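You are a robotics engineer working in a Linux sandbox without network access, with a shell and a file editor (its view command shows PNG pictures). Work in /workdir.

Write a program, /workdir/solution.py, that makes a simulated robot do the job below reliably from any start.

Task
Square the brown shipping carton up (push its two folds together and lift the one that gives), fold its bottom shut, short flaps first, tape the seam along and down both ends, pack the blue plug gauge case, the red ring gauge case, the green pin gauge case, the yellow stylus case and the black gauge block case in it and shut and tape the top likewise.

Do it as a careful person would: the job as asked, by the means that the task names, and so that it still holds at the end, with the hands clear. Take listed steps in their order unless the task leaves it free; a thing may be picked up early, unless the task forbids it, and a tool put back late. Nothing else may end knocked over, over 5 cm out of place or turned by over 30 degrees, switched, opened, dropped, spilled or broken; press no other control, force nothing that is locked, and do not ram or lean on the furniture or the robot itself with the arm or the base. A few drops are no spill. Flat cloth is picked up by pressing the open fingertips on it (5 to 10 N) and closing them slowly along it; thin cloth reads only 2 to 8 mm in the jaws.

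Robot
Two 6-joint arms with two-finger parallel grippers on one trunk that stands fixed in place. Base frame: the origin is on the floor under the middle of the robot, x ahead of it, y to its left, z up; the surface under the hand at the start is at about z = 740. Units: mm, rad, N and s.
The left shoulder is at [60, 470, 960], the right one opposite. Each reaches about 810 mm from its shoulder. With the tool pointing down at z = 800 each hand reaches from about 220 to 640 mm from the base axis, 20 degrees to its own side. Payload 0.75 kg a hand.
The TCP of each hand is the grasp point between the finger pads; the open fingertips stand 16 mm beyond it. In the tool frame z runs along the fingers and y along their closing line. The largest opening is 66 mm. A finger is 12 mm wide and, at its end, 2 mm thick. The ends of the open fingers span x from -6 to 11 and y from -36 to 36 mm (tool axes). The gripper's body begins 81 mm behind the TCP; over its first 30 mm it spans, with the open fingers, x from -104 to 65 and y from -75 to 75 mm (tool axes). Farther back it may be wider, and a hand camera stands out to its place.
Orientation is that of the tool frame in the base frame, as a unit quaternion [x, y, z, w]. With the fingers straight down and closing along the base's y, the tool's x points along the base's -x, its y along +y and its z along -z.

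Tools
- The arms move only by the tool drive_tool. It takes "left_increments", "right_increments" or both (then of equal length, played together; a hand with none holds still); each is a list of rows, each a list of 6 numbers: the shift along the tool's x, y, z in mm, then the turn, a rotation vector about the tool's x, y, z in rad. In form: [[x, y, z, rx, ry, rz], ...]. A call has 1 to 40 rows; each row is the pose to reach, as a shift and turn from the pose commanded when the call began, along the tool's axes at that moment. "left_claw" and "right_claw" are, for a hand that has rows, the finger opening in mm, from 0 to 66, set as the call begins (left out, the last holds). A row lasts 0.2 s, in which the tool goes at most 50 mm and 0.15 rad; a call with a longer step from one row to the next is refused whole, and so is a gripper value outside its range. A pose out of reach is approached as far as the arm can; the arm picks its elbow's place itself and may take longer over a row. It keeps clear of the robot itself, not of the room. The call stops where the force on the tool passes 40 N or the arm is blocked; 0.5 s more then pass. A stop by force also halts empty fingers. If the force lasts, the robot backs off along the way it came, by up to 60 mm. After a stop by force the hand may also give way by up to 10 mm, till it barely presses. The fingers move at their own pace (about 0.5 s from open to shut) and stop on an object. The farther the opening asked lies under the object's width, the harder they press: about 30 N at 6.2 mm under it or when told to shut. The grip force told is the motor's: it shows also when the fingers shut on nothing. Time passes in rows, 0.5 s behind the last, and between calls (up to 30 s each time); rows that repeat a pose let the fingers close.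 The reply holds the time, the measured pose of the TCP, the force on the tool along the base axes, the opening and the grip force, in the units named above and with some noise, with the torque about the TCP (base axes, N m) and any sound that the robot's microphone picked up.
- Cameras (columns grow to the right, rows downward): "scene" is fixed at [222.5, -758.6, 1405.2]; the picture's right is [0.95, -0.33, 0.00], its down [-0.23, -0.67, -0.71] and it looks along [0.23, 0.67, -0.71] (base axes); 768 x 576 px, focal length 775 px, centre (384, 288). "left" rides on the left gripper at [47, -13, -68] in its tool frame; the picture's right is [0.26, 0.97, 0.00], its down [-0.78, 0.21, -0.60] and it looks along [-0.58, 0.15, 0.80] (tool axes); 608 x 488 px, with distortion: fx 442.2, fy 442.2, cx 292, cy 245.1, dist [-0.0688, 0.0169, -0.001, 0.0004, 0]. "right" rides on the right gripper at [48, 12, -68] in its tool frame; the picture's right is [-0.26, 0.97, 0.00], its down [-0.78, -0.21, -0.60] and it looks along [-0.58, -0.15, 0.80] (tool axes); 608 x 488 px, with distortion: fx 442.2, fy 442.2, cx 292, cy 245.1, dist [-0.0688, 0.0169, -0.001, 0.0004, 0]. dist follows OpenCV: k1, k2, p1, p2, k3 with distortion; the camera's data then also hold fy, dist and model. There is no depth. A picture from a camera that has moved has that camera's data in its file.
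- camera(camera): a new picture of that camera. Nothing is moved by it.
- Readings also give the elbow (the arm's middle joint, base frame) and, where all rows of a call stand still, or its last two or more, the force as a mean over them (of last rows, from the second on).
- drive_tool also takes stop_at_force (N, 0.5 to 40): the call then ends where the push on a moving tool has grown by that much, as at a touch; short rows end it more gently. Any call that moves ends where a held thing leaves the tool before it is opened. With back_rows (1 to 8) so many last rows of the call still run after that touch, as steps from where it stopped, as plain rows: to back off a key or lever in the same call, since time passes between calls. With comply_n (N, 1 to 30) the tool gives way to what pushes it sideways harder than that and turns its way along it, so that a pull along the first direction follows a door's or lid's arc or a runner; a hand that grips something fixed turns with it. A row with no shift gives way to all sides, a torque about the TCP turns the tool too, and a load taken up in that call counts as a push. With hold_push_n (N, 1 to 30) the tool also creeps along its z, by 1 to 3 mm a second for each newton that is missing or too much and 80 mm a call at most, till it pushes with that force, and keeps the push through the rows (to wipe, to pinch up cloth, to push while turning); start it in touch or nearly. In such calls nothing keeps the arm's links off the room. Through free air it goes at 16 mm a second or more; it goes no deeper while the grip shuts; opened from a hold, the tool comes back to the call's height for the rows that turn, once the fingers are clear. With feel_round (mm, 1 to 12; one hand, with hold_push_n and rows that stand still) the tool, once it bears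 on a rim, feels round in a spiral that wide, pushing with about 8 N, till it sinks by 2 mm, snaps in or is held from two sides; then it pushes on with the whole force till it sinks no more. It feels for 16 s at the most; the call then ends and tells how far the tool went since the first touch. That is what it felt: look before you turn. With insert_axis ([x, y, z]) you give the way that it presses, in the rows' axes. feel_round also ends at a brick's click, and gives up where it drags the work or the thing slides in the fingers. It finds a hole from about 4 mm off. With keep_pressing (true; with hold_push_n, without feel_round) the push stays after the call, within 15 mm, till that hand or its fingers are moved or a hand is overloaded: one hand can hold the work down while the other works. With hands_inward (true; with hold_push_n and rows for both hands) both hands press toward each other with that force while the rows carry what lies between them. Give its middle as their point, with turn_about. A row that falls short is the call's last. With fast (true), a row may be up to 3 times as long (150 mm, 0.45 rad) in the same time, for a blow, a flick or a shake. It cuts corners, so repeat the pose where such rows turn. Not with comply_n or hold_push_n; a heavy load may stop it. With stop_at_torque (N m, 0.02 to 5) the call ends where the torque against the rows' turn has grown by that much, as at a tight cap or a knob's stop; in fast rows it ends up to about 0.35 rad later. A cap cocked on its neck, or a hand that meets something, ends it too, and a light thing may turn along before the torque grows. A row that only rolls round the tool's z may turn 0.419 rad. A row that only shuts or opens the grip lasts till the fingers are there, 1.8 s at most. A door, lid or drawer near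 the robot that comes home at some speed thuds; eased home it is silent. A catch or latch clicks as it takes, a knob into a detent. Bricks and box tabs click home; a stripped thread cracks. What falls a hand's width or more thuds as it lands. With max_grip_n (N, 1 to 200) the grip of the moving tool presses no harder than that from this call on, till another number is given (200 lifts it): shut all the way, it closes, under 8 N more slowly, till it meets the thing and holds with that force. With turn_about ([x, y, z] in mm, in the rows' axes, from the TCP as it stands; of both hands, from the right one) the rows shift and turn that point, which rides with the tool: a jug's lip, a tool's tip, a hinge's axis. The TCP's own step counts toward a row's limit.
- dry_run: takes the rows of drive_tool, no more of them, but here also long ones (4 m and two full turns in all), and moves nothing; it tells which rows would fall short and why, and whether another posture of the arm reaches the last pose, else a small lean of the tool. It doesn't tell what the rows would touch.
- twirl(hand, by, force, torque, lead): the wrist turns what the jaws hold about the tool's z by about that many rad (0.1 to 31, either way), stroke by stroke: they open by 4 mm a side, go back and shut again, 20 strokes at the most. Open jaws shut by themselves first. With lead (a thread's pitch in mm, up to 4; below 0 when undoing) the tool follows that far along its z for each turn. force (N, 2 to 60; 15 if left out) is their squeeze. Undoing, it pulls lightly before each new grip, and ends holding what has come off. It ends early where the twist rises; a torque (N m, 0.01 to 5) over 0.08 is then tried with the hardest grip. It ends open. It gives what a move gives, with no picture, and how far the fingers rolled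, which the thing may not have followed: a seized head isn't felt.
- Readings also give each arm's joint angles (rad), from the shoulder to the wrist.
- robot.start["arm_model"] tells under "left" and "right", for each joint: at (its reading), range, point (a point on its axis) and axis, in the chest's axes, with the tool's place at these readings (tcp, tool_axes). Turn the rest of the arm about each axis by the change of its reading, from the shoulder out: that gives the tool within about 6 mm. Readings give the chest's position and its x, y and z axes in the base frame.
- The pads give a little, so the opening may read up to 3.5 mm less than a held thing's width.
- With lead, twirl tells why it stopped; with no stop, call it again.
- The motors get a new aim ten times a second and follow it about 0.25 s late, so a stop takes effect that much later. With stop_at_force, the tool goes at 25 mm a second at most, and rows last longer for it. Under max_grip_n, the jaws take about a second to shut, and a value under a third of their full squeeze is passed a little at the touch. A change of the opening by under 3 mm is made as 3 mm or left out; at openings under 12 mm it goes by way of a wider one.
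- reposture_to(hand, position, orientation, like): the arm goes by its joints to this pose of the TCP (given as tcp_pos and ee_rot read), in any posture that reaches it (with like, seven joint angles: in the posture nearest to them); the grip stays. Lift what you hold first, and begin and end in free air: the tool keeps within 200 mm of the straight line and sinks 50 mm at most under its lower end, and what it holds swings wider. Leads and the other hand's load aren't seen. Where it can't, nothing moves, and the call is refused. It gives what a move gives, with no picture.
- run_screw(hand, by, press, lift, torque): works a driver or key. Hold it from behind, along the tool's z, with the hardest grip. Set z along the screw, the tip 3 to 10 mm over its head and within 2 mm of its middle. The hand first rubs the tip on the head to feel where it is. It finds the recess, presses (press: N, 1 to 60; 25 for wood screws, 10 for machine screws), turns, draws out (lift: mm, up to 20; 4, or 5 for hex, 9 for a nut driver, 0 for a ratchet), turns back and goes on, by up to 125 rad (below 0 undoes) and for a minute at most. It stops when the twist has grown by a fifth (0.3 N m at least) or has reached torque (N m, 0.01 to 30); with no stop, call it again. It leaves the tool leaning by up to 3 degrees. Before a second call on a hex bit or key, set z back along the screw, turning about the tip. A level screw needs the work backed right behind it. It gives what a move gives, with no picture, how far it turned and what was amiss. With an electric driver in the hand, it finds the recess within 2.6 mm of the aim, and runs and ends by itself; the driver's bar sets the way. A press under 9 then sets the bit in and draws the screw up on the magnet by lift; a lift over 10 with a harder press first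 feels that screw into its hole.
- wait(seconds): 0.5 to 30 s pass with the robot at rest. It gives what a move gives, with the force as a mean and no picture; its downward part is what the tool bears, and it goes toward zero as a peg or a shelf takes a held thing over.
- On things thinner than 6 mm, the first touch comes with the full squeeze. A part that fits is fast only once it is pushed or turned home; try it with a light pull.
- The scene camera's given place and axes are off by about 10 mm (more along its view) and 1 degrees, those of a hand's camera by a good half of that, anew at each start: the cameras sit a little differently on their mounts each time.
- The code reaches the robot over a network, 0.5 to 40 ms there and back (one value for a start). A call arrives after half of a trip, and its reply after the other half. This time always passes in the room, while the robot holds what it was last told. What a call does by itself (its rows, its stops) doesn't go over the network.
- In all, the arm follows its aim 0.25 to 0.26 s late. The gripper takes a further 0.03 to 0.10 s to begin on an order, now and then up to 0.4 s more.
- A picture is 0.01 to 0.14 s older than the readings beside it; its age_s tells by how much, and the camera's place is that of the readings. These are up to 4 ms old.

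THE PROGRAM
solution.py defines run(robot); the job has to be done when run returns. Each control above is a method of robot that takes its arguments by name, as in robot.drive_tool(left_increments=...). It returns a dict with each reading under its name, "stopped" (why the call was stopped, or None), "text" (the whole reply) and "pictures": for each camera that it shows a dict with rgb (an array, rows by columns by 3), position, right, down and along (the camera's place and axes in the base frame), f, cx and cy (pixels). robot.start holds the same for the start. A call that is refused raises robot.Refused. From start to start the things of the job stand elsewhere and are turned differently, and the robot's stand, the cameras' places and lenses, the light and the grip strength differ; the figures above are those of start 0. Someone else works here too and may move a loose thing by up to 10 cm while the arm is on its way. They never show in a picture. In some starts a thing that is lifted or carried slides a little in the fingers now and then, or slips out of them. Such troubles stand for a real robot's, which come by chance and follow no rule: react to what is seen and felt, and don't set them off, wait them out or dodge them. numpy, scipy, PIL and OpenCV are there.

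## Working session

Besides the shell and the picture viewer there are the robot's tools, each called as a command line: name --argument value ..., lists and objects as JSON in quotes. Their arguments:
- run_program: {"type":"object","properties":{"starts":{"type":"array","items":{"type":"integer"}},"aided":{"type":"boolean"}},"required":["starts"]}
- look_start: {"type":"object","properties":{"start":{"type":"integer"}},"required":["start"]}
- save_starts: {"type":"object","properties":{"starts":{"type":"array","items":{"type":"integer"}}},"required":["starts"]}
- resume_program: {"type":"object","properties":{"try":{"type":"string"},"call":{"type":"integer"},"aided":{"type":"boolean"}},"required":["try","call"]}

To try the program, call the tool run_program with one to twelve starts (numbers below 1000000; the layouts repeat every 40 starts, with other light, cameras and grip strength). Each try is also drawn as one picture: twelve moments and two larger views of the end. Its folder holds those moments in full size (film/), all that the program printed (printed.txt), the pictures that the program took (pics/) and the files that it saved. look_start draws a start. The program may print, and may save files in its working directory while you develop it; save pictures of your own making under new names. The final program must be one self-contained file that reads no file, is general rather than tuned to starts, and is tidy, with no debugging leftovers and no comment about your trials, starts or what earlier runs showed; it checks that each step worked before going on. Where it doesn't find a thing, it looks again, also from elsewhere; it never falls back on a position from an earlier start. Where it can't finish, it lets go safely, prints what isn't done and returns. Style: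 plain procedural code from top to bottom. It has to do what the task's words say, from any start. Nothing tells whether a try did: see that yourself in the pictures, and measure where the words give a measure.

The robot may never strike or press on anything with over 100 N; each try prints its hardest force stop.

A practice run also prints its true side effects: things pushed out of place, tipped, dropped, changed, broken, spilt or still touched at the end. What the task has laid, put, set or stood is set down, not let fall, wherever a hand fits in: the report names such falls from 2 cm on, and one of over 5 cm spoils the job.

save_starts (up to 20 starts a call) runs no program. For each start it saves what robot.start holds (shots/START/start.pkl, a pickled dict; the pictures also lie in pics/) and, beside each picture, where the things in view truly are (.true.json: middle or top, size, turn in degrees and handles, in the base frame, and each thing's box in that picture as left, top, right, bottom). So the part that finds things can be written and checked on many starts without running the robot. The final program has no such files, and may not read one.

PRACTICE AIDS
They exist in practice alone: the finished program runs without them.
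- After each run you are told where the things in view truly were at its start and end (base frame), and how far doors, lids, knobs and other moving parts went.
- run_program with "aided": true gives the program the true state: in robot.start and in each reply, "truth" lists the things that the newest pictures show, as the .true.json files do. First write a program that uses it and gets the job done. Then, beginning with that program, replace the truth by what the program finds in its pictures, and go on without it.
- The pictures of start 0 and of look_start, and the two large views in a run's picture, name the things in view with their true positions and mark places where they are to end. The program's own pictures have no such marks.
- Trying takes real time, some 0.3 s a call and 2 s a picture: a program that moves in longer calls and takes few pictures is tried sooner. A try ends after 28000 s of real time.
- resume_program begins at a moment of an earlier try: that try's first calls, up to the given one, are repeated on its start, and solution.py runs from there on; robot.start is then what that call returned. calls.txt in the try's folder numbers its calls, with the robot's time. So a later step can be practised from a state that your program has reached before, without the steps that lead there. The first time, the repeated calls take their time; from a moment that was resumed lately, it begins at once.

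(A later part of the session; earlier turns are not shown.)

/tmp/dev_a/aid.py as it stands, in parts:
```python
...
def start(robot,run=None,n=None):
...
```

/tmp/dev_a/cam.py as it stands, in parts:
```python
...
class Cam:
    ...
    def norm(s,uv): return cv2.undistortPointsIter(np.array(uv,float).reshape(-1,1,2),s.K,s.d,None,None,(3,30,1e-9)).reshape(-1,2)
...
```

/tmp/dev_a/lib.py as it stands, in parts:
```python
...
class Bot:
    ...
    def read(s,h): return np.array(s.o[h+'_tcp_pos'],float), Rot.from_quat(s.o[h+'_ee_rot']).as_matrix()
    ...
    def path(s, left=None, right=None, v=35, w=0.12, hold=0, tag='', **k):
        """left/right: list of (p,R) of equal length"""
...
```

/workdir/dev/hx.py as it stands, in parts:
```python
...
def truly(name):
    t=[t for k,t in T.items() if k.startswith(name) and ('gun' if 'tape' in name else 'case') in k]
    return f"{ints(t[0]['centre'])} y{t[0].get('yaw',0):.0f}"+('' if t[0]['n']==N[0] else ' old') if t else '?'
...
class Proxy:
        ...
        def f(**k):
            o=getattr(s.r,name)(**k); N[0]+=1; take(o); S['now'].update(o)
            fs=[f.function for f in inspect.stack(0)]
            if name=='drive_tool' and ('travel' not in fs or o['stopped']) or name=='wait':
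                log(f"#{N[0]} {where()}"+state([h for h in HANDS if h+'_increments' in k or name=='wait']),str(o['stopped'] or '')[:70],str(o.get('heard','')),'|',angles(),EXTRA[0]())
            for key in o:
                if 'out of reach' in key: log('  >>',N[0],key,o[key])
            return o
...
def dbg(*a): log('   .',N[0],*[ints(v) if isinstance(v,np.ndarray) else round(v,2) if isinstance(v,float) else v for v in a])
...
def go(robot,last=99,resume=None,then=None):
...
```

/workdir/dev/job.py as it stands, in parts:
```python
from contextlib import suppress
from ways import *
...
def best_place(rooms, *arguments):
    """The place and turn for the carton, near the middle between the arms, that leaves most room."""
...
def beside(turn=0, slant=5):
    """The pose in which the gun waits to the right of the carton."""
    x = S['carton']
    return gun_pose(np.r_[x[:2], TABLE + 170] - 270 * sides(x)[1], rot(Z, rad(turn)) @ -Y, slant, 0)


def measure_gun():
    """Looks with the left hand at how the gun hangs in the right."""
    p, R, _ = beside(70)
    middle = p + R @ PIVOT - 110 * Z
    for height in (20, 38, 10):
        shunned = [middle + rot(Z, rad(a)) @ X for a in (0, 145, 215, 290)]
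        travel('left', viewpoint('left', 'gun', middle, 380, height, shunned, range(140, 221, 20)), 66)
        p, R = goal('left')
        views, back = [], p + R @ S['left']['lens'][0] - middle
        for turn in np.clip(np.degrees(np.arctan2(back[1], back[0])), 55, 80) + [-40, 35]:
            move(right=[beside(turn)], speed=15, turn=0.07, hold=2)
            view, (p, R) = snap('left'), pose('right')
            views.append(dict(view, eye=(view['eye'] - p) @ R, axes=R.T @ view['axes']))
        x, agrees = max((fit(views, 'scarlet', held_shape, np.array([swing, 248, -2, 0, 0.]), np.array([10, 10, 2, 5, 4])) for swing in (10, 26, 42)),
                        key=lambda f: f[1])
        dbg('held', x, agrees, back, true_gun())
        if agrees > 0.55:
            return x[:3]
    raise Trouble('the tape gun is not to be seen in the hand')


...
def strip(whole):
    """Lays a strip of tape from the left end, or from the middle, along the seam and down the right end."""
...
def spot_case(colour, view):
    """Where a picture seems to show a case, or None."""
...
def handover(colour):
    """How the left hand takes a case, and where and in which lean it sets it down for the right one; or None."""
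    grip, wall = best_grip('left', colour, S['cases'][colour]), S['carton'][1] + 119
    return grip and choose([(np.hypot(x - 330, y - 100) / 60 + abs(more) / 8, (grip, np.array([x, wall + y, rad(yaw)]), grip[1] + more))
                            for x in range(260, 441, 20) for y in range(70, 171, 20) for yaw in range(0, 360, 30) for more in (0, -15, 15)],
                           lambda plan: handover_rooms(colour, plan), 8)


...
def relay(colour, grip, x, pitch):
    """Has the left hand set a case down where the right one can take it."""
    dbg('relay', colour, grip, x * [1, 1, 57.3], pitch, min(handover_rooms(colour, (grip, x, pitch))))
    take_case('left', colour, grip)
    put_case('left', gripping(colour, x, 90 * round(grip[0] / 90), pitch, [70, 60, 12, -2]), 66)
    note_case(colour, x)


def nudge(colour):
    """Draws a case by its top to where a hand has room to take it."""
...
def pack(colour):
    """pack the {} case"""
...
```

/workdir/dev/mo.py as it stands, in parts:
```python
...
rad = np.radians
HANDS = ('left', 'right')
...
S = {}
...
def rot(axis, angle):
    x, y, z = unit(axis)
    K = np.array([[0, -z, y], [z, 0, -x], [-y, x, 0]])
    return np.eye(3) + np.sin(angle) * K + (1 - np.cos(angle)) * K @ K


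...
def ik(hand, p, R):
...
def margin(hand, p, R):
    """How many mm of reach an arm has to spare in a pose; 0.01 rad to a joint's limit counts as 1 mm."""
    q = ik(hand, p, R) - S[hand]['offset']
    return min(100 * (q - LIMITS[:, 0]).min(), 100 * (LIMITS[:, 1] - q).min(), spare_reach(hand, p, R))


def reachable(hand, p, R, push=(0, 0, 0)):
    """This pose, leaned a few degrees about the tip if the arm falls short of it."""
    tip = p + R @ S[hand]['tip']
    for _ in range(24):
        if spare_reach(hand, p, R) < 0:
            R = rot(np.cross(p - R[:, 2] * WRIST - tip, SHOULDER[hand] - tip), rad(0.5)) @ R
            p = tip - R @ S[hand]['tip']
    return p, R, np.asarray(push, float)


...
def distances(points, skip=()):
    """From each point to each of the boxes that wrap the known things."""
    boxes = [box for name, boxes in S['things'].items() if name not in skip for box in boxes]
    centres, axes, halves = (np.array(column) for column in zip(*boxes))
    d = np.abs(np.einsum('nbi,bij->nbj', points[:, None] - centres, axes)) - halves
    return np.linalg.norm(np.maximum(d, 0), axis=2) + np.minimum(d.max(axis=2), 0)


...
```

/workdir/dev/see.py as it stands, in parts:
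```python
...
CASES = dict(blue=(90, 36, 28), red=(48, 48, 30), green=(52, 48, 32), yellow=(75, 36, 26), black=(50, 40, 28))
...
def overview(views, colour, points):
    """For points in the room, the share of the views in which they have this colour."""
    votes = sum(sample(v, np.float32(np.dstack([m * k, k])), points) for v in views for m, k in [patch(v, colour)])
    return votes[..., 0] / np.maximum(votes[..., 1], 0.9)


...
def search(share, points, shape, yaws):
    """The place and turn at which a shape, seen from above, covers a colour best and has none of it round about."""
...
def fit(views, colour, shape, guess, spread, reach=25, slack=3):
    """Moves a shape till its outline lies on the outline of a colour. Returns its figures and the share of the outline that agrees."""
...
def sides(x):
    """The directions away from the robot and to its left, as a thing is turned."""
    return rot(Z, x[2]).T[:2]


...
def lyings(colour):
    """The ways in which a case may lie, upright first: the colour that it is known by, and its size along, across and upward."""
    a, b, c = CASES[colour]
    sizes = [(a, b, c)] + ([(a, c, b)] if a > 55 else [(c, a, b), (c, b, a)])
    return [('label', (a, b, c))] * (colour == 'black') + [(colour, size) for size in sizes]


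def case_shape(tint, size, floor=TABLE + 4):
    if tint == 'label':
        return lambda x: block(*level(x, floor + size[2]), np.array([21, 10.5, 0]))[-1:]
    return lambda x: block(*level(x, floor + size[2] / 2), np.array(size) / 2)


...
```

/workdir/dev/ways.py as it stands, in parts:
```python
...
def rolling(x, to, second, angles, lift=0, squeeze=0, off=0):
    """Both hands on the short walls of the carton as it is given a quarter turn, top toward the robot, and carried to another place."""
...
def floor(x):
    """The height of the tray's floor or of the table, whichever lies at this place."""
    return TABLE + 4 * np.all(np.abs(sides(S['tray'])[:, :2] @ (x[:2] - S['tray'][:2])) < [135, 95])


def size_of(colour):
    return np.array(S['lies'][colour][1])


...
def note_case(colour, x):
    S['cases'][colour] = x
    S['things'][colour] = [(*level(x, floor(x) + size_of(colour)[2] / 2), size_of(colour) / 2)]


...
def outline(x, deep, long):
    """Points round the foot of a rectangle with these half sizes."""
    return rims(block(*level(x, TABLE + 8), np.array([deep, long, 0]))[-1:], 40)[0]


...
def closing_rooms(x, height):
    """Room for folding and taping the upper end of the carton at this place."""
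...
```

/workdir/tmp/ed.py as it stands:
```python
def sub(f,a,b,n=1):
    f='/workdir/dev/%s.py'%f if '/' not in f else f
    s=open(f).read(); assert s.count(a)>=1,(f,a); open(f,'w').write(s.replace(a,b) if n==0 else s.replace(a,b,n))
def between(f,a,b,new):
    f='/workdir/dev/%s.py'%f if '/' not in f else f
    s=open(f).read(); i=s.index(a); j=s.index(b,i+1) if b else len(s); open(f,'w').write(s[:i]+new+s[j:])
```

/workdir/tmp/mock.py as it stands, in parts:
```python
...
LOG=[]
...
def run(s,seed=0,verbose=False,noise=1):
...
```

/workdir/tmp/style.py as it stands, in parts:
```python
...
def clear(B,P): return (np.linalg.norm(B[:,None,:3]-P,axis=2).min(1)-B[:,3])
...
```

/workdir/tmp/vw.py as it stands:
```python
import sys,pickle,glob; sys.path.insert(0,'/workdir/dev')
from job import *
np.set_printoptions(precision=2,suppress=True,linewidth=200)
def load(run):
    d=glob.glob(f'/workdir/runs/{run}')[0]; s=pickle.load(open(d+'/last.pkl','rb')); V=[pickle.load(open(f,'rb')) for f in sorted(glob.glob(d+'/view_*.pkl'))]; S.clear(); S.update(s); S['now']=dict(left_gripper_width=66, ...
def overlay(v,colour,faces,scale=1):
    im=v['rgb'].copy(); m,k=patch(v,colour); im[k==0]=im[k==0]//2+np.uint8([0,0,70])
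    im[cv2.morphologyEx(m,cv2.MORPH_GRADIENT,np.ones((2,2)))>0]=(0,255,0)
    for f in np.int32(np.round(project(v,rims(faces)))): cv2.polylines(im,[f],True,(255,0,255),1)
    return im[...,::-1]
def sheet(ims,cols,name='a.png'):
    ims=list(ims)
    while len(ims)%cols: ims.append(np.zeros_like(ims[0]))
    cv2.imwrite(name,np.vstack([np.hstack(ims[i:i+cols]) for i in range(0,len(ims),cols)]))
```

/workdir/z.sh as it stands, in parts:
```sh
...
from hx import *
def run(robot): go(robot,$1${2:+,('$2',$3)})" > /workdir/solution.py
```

```bash
cd /workdir/tmp; cat > a.py <<'E'
from mock import *
print(run(3))
x=S['carton']; print(x, best_place(closing_rooms,HEIGHTS['flaps']))
w=rolling(x,x,False,[0],off=14)
for h in HANDS: print(h, ik(h,*w[h][0][:2]), S[h]['offset'], margin(h,*w[h][0][:2]), S[h]['q'])
print(np.round(list(closing_rooms(x,HEIGHTS['flaps']))))
for t in (40,60,90,115,125,135,145):
    p,R,_=beside(t); print(t,ik('right',p,R),margin('right',p,R))
E
python3 a.py
```

```text
3 FAIL 6 turn_over[] the left arm cannot go there ['turn_over:459', 'quarter_turn:442', 'approach:23'] T408 cpu3
[ 377.75 -157.18   -0.24    1.54    1.57    1.57    1.57    1.57] [ 385. -165.    0.]
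left [ 0.58  1.25  0.75  1.68  1.48 -0.18] [ 0.02 -0.03  0.01 -0.01 -0.01 -0.  ] -9.095868295638908 [ 0.98 -0.04  1.75 -0.31  0.63 -1.75]
right [-0.13  0.66  2.16  1.49  1.66 -1.  ] [-0.02 -0.   -0.01  0.04  0.   -0.  ] 50.72671632120995 [ 0.04 -0.52  2.04  0.37  1.18 -2.27]
[ 40.  60.  46.  32. 195. 184.   1.   8.   5.  11.  17.  30.  57.  88.  81.  70.  66. 178. 179. 179. 182. 184. 189. 197. 209. 195. 121. 119.  60.  59.  61.  52.  51.  46. 118. 102.  80.  66.  67.
  54.  60.  77. 103. 141.  84.  61. 145. 193.  32.  23.  28.  50.  53.  57.  66.  71. 107. 145. 168. 165. 137. 161. 174. 170.  25.  34.  35.  29.  56.  71.  78.  73. 104. 140. 154. 138. 189. 189.
 185. 182.  38.  31. 142. 174.  -9.  -8. 111. 134.  -9.  51.  33.  31. 203.]
40 [-0.11 -0.54  1.77  0.41  1.6  -0.71] 56.33330635576077
60 [-0.19 -0.44  1.7   0.51  1.76 -1.09] 40.34321654095279
90 [-0.2  -0.27  1.56  0.53  1.99 -1.56] 17.263764333450247
115 [-0.13 -0.14  1.43  0.46  2.16 -1.92] 0.3617390667974174
125 [-0.1  -0.1   1.38  0.41  2.22 -2.06] -5.577824452157376
135 [-0.06 -0.05  1.33  0.36  2.27 -2.21] -10.900457636375327
145 [-0.01 -0.02  1.29  0.29  2.32 -2.37] -15.47303651349159
```

```bash
cd /workdir/tmp; cat > e2.py <<'E'
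from ed import *
sub('mo',"""            p = tip - R @ S[hand]['tip']
    return p, R, np.asarray""","""        elif margin(hand, p, R) < -2:
            R = max((rot(axis, rad(0.5)) @ R for axis in (X, Y, Z, -X, -Y, -Z)), key=lambda R: margin(hand, tip - R @ S[hand]['tip'], R))
        else:
            break
        p = tip - R @ S[hand]['tip']
    return p, R, np.asarray""")
sub('job',"for a in (0, 145, 215, 290)]","for a in (10, 125, 135, 210, 290)]")
sub('job',"55, 80) + [-40, 35]","55, 76) + [-38, 38]")
E
python3 e2.py; cat > a.py <<'E'
from mock import *
print(run(3), LOG)
print(run(27), LOG)
print(run(20), LOG)
E
python3 a.py
cat > mv.py <<'E'
"""random displacements / falls of a case: can it be packed?"""
from mock import *
import copy
def trial(s,n):
    steps=job.STEPS; job.STEPS=steps[:9]; r=run(s); job.STEPS=steps
    if 'ok' not in r: print(r); return
    job.spot_case=lambda colour,view: TRUE[0].copy()
    base={k:copy.deepcopy(v) for k,v in S.items() if k!='robot'}; rng=np.random.default_rng(s)
    realfit=job.fit; rl=job.locate_case
    for i in range(n):
        S.update(copy.deepcopy(base)); k=rng.integers(5); c=list(CASES)[k]
        for d in list(CASES)[:k]: del S['things'][d]
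        kind=rng.choice(['tray','spot','fall'])
        plan=handover(c); x0=S['cases'][c] if kind=='tray' or not plan else plan[1]
        if kind=='fall': S['lies'][c]=lyings(c)[rng.integers(len(lyings(c)))]
        for _ in range(200):
            x=x0+np.r_[(rot(Z,rng.uniform(0,7))@X)[:2]*rng.uniform(30,100),rng.uniform(-1,1)*(3 if kind=='fall' else .3)]
            o=outline(x,*size_of(c)[:2]/2)+[0,0,-3]
            inside=np.all(np.abs(sides(S['carton'])[:,:2]@(x[:2]-S['carton'][:2]))<[80,115])
            if distances(np.vstack([o,o+[0,0,20]]),('table',c)).min()>(1 if kind=='fall' else 4) and not inside and o[:,0].min()>S['edge']: break
        note_case(c,x); LOG.clear(); t0=time.time()
        job.locate_case=lambda colour:True
        try: job.pack(c); res='ok'
        except Trouble as e: res='FAIL '+str(e)+str([f'{f.name}:{f.lineno}' for f in traceback.extract_tb(e.__traceback__)[1:] if f.filename.endswith('job.py') and f.name!='check'])
        print(s,c,kind,S['lies'][c][1],np.round(x*[1,1,57.3]),np.round(S['carton'][:2]),res,LOG,round(time.time()-t0),flush=True)
for s in sys.argv[1:]: trial(int(s),6)
E
(timeout 500 python3 mv.py $(seq 0 19) > mv1.log 2>&1 &); timeout 500 python3 mv.py $(seq 20 39) > mv2.log 2>&1; sleep 5; cat mv1.log mv2.log | wc -l; grep -c nudge mv1.log mv2.log; grep -h -v ' ok \[\]' mv1.log mv2.log | cut -c1-230 | head -70
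```

```text
3 ok T1112 cpu10 ['plan [-75 -20] 0 0 11', 'plan [0 0] 0 0 11', 'held [28 253 0 0 0] 1 [110 340 130] ', 'held [29 253 0 0 0] 1 [110 340 130] ', 'aside [0 -60]', 'held [24 253 0 0 0] 1 [116 358 53] ', 'held [28 253 0 0 0] 1 [110 340 130] ']
27 ok T1208 cpu17 ['plan [45 -30] 24 0 4', 'plan [0 0] 0 0 4', 'held [24 253 0 0 0] 1 [110 340 130] ', 'held [27 253 0 0 0] 1 [110 340 130] ', 'aside [0 -30]', 'held [26 253 0 0 0] 1 [110 340 130] ', 'held [29 253 0 0 0] 1 [110 340 130] ']
20 ok T1037 cpu17 ['plan [-90 -10] 0 0 9', 'plan [0 0] 0 0 9', 'held [29 253 0 0 0] 1 [-37 355 130] ', 'held [27 253 0 0 0] 1 [-37 355 130] ', 'aside [30 -90]', 'held [29 253 0 0 0] 1 [116 358 53] ', 'held [30 253 0 0 0] 1 [116 358 53] ']
240
mv1.log:2
mv2.log:5
15 blue spot (90, 36, 28) [371.   6. 137.] [ 360. -232.] ok ['nudge left [25 0 0]'] 0
19 yellow fall (75, 26, 36) [352. -45. 171.] [ 359. -189.] ok ['nudge left [0 50 0]'] 1
25 blue spot (90, 36, 28) [260. -77. 342.] [ 405. -219.] ok ['nudge left [25 43 0]'] 0
25 green spot (52, 48, 32) [277. -87. 232.] [ 405. -219.] ok ['nudge left [0 50 0]'] 1
29 blue fall (90, 28, 36) [248. -35. 101.] [ 408. -231.] ok ['nudge left [22 -13 0]'] 1
31 blue fall (90, 28, 36) [294. -22. 363.] [ 370. -177.] ok ['nudge left [25 43 0]'] 1
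39 yellow fall (75, 36, 26) [248.  88.  95.] [ 369. -179.] ok ['nudge left [22 -13 0]'] 1
```

```bash
cd /workdir/tmp; cat > a.py <<'E'
from vw import *
import job,time
job.dbg=lambda *a:None; job.truly=lambda *a:''
def tr(v,c):
    t=[t for t in v['truth'] or [] if t['name'].startswith(c) and 'case' in t['name']]
    return np.r_[t[0]['centre'],t[0]['yaw']] if t else None
for run,c,n0 in (('068_start118','green',372),('068_start118','black',372),('068_start247','red',312)):
    V=load(run); S['lies']={k:lyings(k)[0] for k in CASES}
    late=[v for v in V if v['n']>n0 and 'locate_case' in v['where']][:6]
    print(run,c,[tr(v,c) for v in late if tr(v,c) is not None][:1])
    good=[]
    for v in late:
        t0=time.time(); g=job.spot_case(c,v); print(' ',v['n'],g,round(time.time()-t0,1))
        if g is not None: good.append((v,g))
    for (a,g),(b,_) in list(zip(good,good[1:]))[:3]:
        t0=time.time()
        F=[(*fit([a,b],l[0],case_shape(*l,floor(g)),g+[0,0,turn],np.array([20,20,.4]),slack=4),l) for l in lyings(c) for turn in rad([0,45,90,135])]
        print('   ',a['n'],b['n'],round(time.time()-t0,1),[(l[1],*[(np.round(f[0]*[1,1,57.3]),round(f[1],2)) for f in [max([f for f in F if f[2]==l],key=lambda f:f[1])]]) for l in lyings(c)])
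E
python3 a.py
cat > b.py <<'E'
from vw import *
import see
f0=see.filled
for run in sorted(glob.glob('/workdir/runs/068_*')):
    V=load(run.split('/')[-1]); out=[]
    for v in V:
        if v['where'].startswith('take_case'):
            T=[t for t in v['truth'] if 'case' in t['name']]; t=min(T,key=lambda t:np.linalg.norm(np.array(t['centre'][:2])-v['eye'][:2]-v['axes'][:2,2]*130)); c=t['name'].split()[0]
            x=np.r_[t['centre'][:2],rad(t['yaw']+90*(c!='black'))]; l=lyings(c)[0]; r=[]
            for conv in (0,1):
                see.filled=(lambda m,convex=False:f0(m,convex and conv))
                y,q=fit([v],l[0],case_shape(*l,floor(x)),x,np.array([15,15,.25]),slack=7); r.append((y,q))
            out.append(f'{c[:3]} {r[0][1]:.2f}/{r[1][1]:.2f} d{np.abs((r[0][0]-r[1][0])*[1,1,57]).max():.0f}')
    print(run[-3:],'; '.join(out))
E
python3 b.py
```

```text
068_start118 green [array([321., -49., 766.,  98.])]
  373 [317.   -63.64   0.  ] 0.3
  376 [329.5  -51.14   0.26] 0.3
  377 None 0.3
  380 [329.5  -48.64   0.26] 0.3
  381 None 0.3
  395 [317.   -66.14   0.  ] 0.3
    373 376 0.6 [((52, 48, 32), (array([329., -51.,  95.]), np.float64(0.68))), ((32, 52, 48), (array([321., -51.,   9.]), np.float64(0.87))), ((32, 48, 52), (array([320., -49.,   6.]), np.float64(0.98)))]
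    376 380 0.6 [((52, 48, 32), (array([330., -50.,  96.]), np.float64(1.0))), ((32, 52, 48), (array([323., -50.,   7.]), np.float64(0.83))), ((32, 48, 52), (array([320., -48.,   4.]), np.float64(0.98)))]
    380 395 0.6 [((52, 48, 32), (array([329., -50.,  96.]), np.float64(0.7))), ((32, 52, 48), (array([322., -51., 190.]), np.float64(0.89))), ((32, 48, 52), (array([320., -48., 184.]), np.float64(0.99)))]
068_start118 black [array([430., 120., 758., -90.])]
  373 [432.   118.86  -1.57] 0.4
  376 [297.   -51.14  -1.57] 0.3
  377 [539.5   71.36  -0.26] 0.3
  380 [294.5  -51.14  -1.57] 0.3
  381 [429.5  101.36   0.  ] 0.3
  395 [432.   118.86  -1.57] 0.3
    373 376 0.7 [((50, 40, 28), (array([430., 120., -90.]), np.float64(0.5))), ((50, 40, 28), (array([492.,  88., -91.]), np.float64(0.39))), ((28, 50, 40), (array([492.,  77., -90.]), np.float64(0.57))), ((28, 40, 50), (array([489.,  82.,  -6.]), np.float64(0.58)))]
    376 377 0.7 [((50, 40, 28), (array([297., -51., -90.]), np.float64(0.0))), ((50, 40, 28), (array([306., -53., -62.]), np.float64(0.27))), ((28, 50, 40), (array([300., -51.,  17.]), np.float64(0.24))), ((28, 40, 50), (array([299., -57., -35.]), np.float64(0.15)))]
    377 380 0.8 [((50, 40, 28), (array([540.,  71., -15.]), np.float64(0.0))), ((50, 40, 28), (array([530.,  86.,   4.]), np.float64(0.35))), ((28, 50, 40), (array([542.,  88.,   0.]), np.float64(0.39))), ((28, 40, 50), (array([539.,  82., 189.]), np.float64(0.3)))]
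068_start247 red [array([ 461.,  -89.,  755., -170.])]
  326 [452.5  -80.42   0.26] 0.3
  327 [457.5  -82.92   0.26] 0.3
  342 [455.   -80.42   0.26] 0.3
  343 None 0.3
  346 [455.   -80.42   0.26] 0.3
  347 None 0.3
    326 327 0.6 [((48, 48, 30), (array([455., -84., 101.]), np.float64(0.94))), ((30, 48, 48), (array([455., -79.,  96.]), np.float64(0.6))), ((30, 48, 48), (array([455., -79.,  96.]), np.float64(0.6)))]
    327 342 0.6 [((48, 48, 30), (array([456., -83.,  12.]), np.float64(0.96))), ((30, 48, 48), (array([455., -80.,  99.]), np.float64(0.51))), ((30, 48, 48), (array([455., -80.,  99.]), np.float64(0.51)))]
    342 346 0.6 [((48, 48, 30), (array([454., -83.,  11.]), np.float64(0.97))), ((30, 48, 48), (array([453., -75., 100.]), np.float64(0.65))), ((30, 48, 48), (array([453., -75., 100.]), np.float64(0.65)))]
118 blu 0.84/0.87 d6; blu 1.00/1.00 d0; blu 1.00/1.00 d0; red 1.00/1.00 d0; red 0.83/0.89 d0; gre 0.86/0.97 d1; gre 0.79/0.77 d0
202 blu 1.00/1.00 d0; blu 0.92/0.89 d1; red 0.82/0.90 d2; red 1.00/1.00 d0; gre 0.97/0.97 d0; gre 0.90/0.89 d0; yel 0.97/0.97 d0; yel 0.91/1.00 d0; yel 1.00/1.00 d0; yel 0.97/1.00 d0; bla 1.00/1.00 d0; bla 1.00/1.00 d0
247 blu 0.93/0.97 d0; blu 1.00/1.00 d0; red 0.91/0.96 d0; red 0.41/0.23 d38
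307 
333 blu 1.00/1.00 d0; blu 0.89/0.86 d2; red 0.89/0.92 d15; red 0.93/0.95 d0; gre 0.97/1.00 d0; yel 0.92/0.96 d0; yel 1.00/1.00 d0; bla 1.00/1.00 d0
385 blu 1.00/1.00 d3; blu 1.00/1.00 d0; red 0.88/0.96 d0; red 0.90/0.89 d1; gre 0.97/0.97 d0; yel 0.92/0.72 d2; yel 1.00/1.00 d0
400 
483 blu 1.00/1.00 d0; blu 1.00/1.00 d0; red 0.95/0.97 d1; red 0.94/0.97 d0; gre 0.97/0.97 d1; gre 0.63/0.67 d1; gre 0.97/0.97 d1; yel 0.97/1.00 d0; bla 1.00/1.00 d0; bla 1.00/1.00 d0
```

```bash
cd /workdir/tmp; cat > e3.py <<'E'
from ed import *
between('job',"    x, score = max((search(overview([view], tint","\n\ndef locate_case",'''    for tint, size in lyings(colour):
        x, score = search(overview([view], tint, points) * free, points, case_shape(tint, size), rad(range(-90, 90, 15)))
        dbg('spot', tint, x, score, truly(colour))
        if score > 0.3:
            return x
''')
between('job',"        x, agrees, lies = max(((*fit(views, lies[0]","            S['lies'][colour] = lies",'''        fits = [(*fit(views, lies[0], case_shape(*lies, floor(guess)), guess + [0, 0, turn], np.array([20, 20, 0.4]), slack=4), lies)
                for lies in lyings(colour) for turn in rad([0, 45, 90, 135])]
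        agrees, x, lies = max(((agrees + 0.1 * (lies == lyings(colour)[0]), x, lies) for x, agrees, lies in fits), key=lambda f: f[0])
        dbg('case', x * [1, 1, 57.3], agrees, lies, truly(colour))
        if agrees > 0.68:
''')
E
python3 e3.py; cd ..; cat > build.py <<'E'
"""joins the development modules into the one file"""
import re,sys
text='\n'.join(open(f'/workdir/dev/{m}.py').read() for m in('mo','see','ways','job'))
lines=[l for l in text.split('\n') if not re.match(r"\s*(dbg\(|dbg_carton\(|S\['dbg'\] =)",l)]
imports=sorted({l for l in lines if re.match(r'(import|from) ',l) and not l.endswith('import *')},key=lambda l:(l.split()[1]!='contextlib',l.startswith('from'),l))
body='\n'.join(l for l in lines if not re.match(r'(import|from) ',l)).strip('\n')
body=re.sub(r'\n{4,}','\n\n\n',body)
head='''"""Squares up a carton, folds and tapes its bottom, packs five gauge cases, and folds and tapes its top.

The parts, in this order: the arms (model, motion, free ways); seeing (calibration, colours, fitting shapes);
the ways of the hands for each piece of the work and the room they need; the steps of the job.
Lengths are in mm. The figures x of a thing are its place (x, y) on the table and its turn.
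"""
'''
out=head+imports[0]+'\n\n'+'\n'.join(imports[1:])+'\n\n'+body+'\n'
assert 'dbg' not in out
open(sys.argv[1] if len(sys.argv)>1 else '/workdir/solution.py','w').write(out); compile(out,'s','exec')
E
python3 build.py tmp/built.py; wc tmp/built.py; python3 -m pyflakes tmp/built.py 2>&1 | head; head -20 tmp/built.py
cat > solution.py <<'E'
import sys; sys.path.insert(0,'/workdir/dev')
from hx import *
def run(robot):
    k=int(robot.start['left_tcp_pos'][0]*10)%4; relay=job.relay
    def forced(colour,*a):
        relay(colour,*a)
        if colour==('yellow','black',None,None)[k] and not T.get('forced'): T['forced']={'n':-1}; job.nudge(colour)
    job.relay=forced
    go(robot,30)
E
mkdir -p old/v4; cp dev/*.py old/v4/
```

```text
 1720 11448 81341 tmp/built.py
python3.13: No module named pyflakes
"""Squares up a carton, folds and tapes its bottom, packs five gauge cases, and folds and tapes its top.

The parts, in this order: the arms (model, motion, free ways); seeing (calibration, colours, fitting shapes);
the ways of the hands for each piece of the work and the room they need; the steps of the job.
Lengths are in mm. The figures x of a thing are its place (x, y) on the table and its turn.
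"""
from contextlib import suppress

import cv2
import numpy as np
from scipy.ndimage import map_coordinates
from scipy.optimize import least_squares
from scipy.sparse import coo_matrix
from scipy.sparse.csgraph import connected_components
from scipy.spatial.transform import Rotation

X, Y, Z = np.eye(3)
rad = np.radians
HANDS = ('left', 'right')
SIDE = {'left': -1.0, 'right': 1.0}
```

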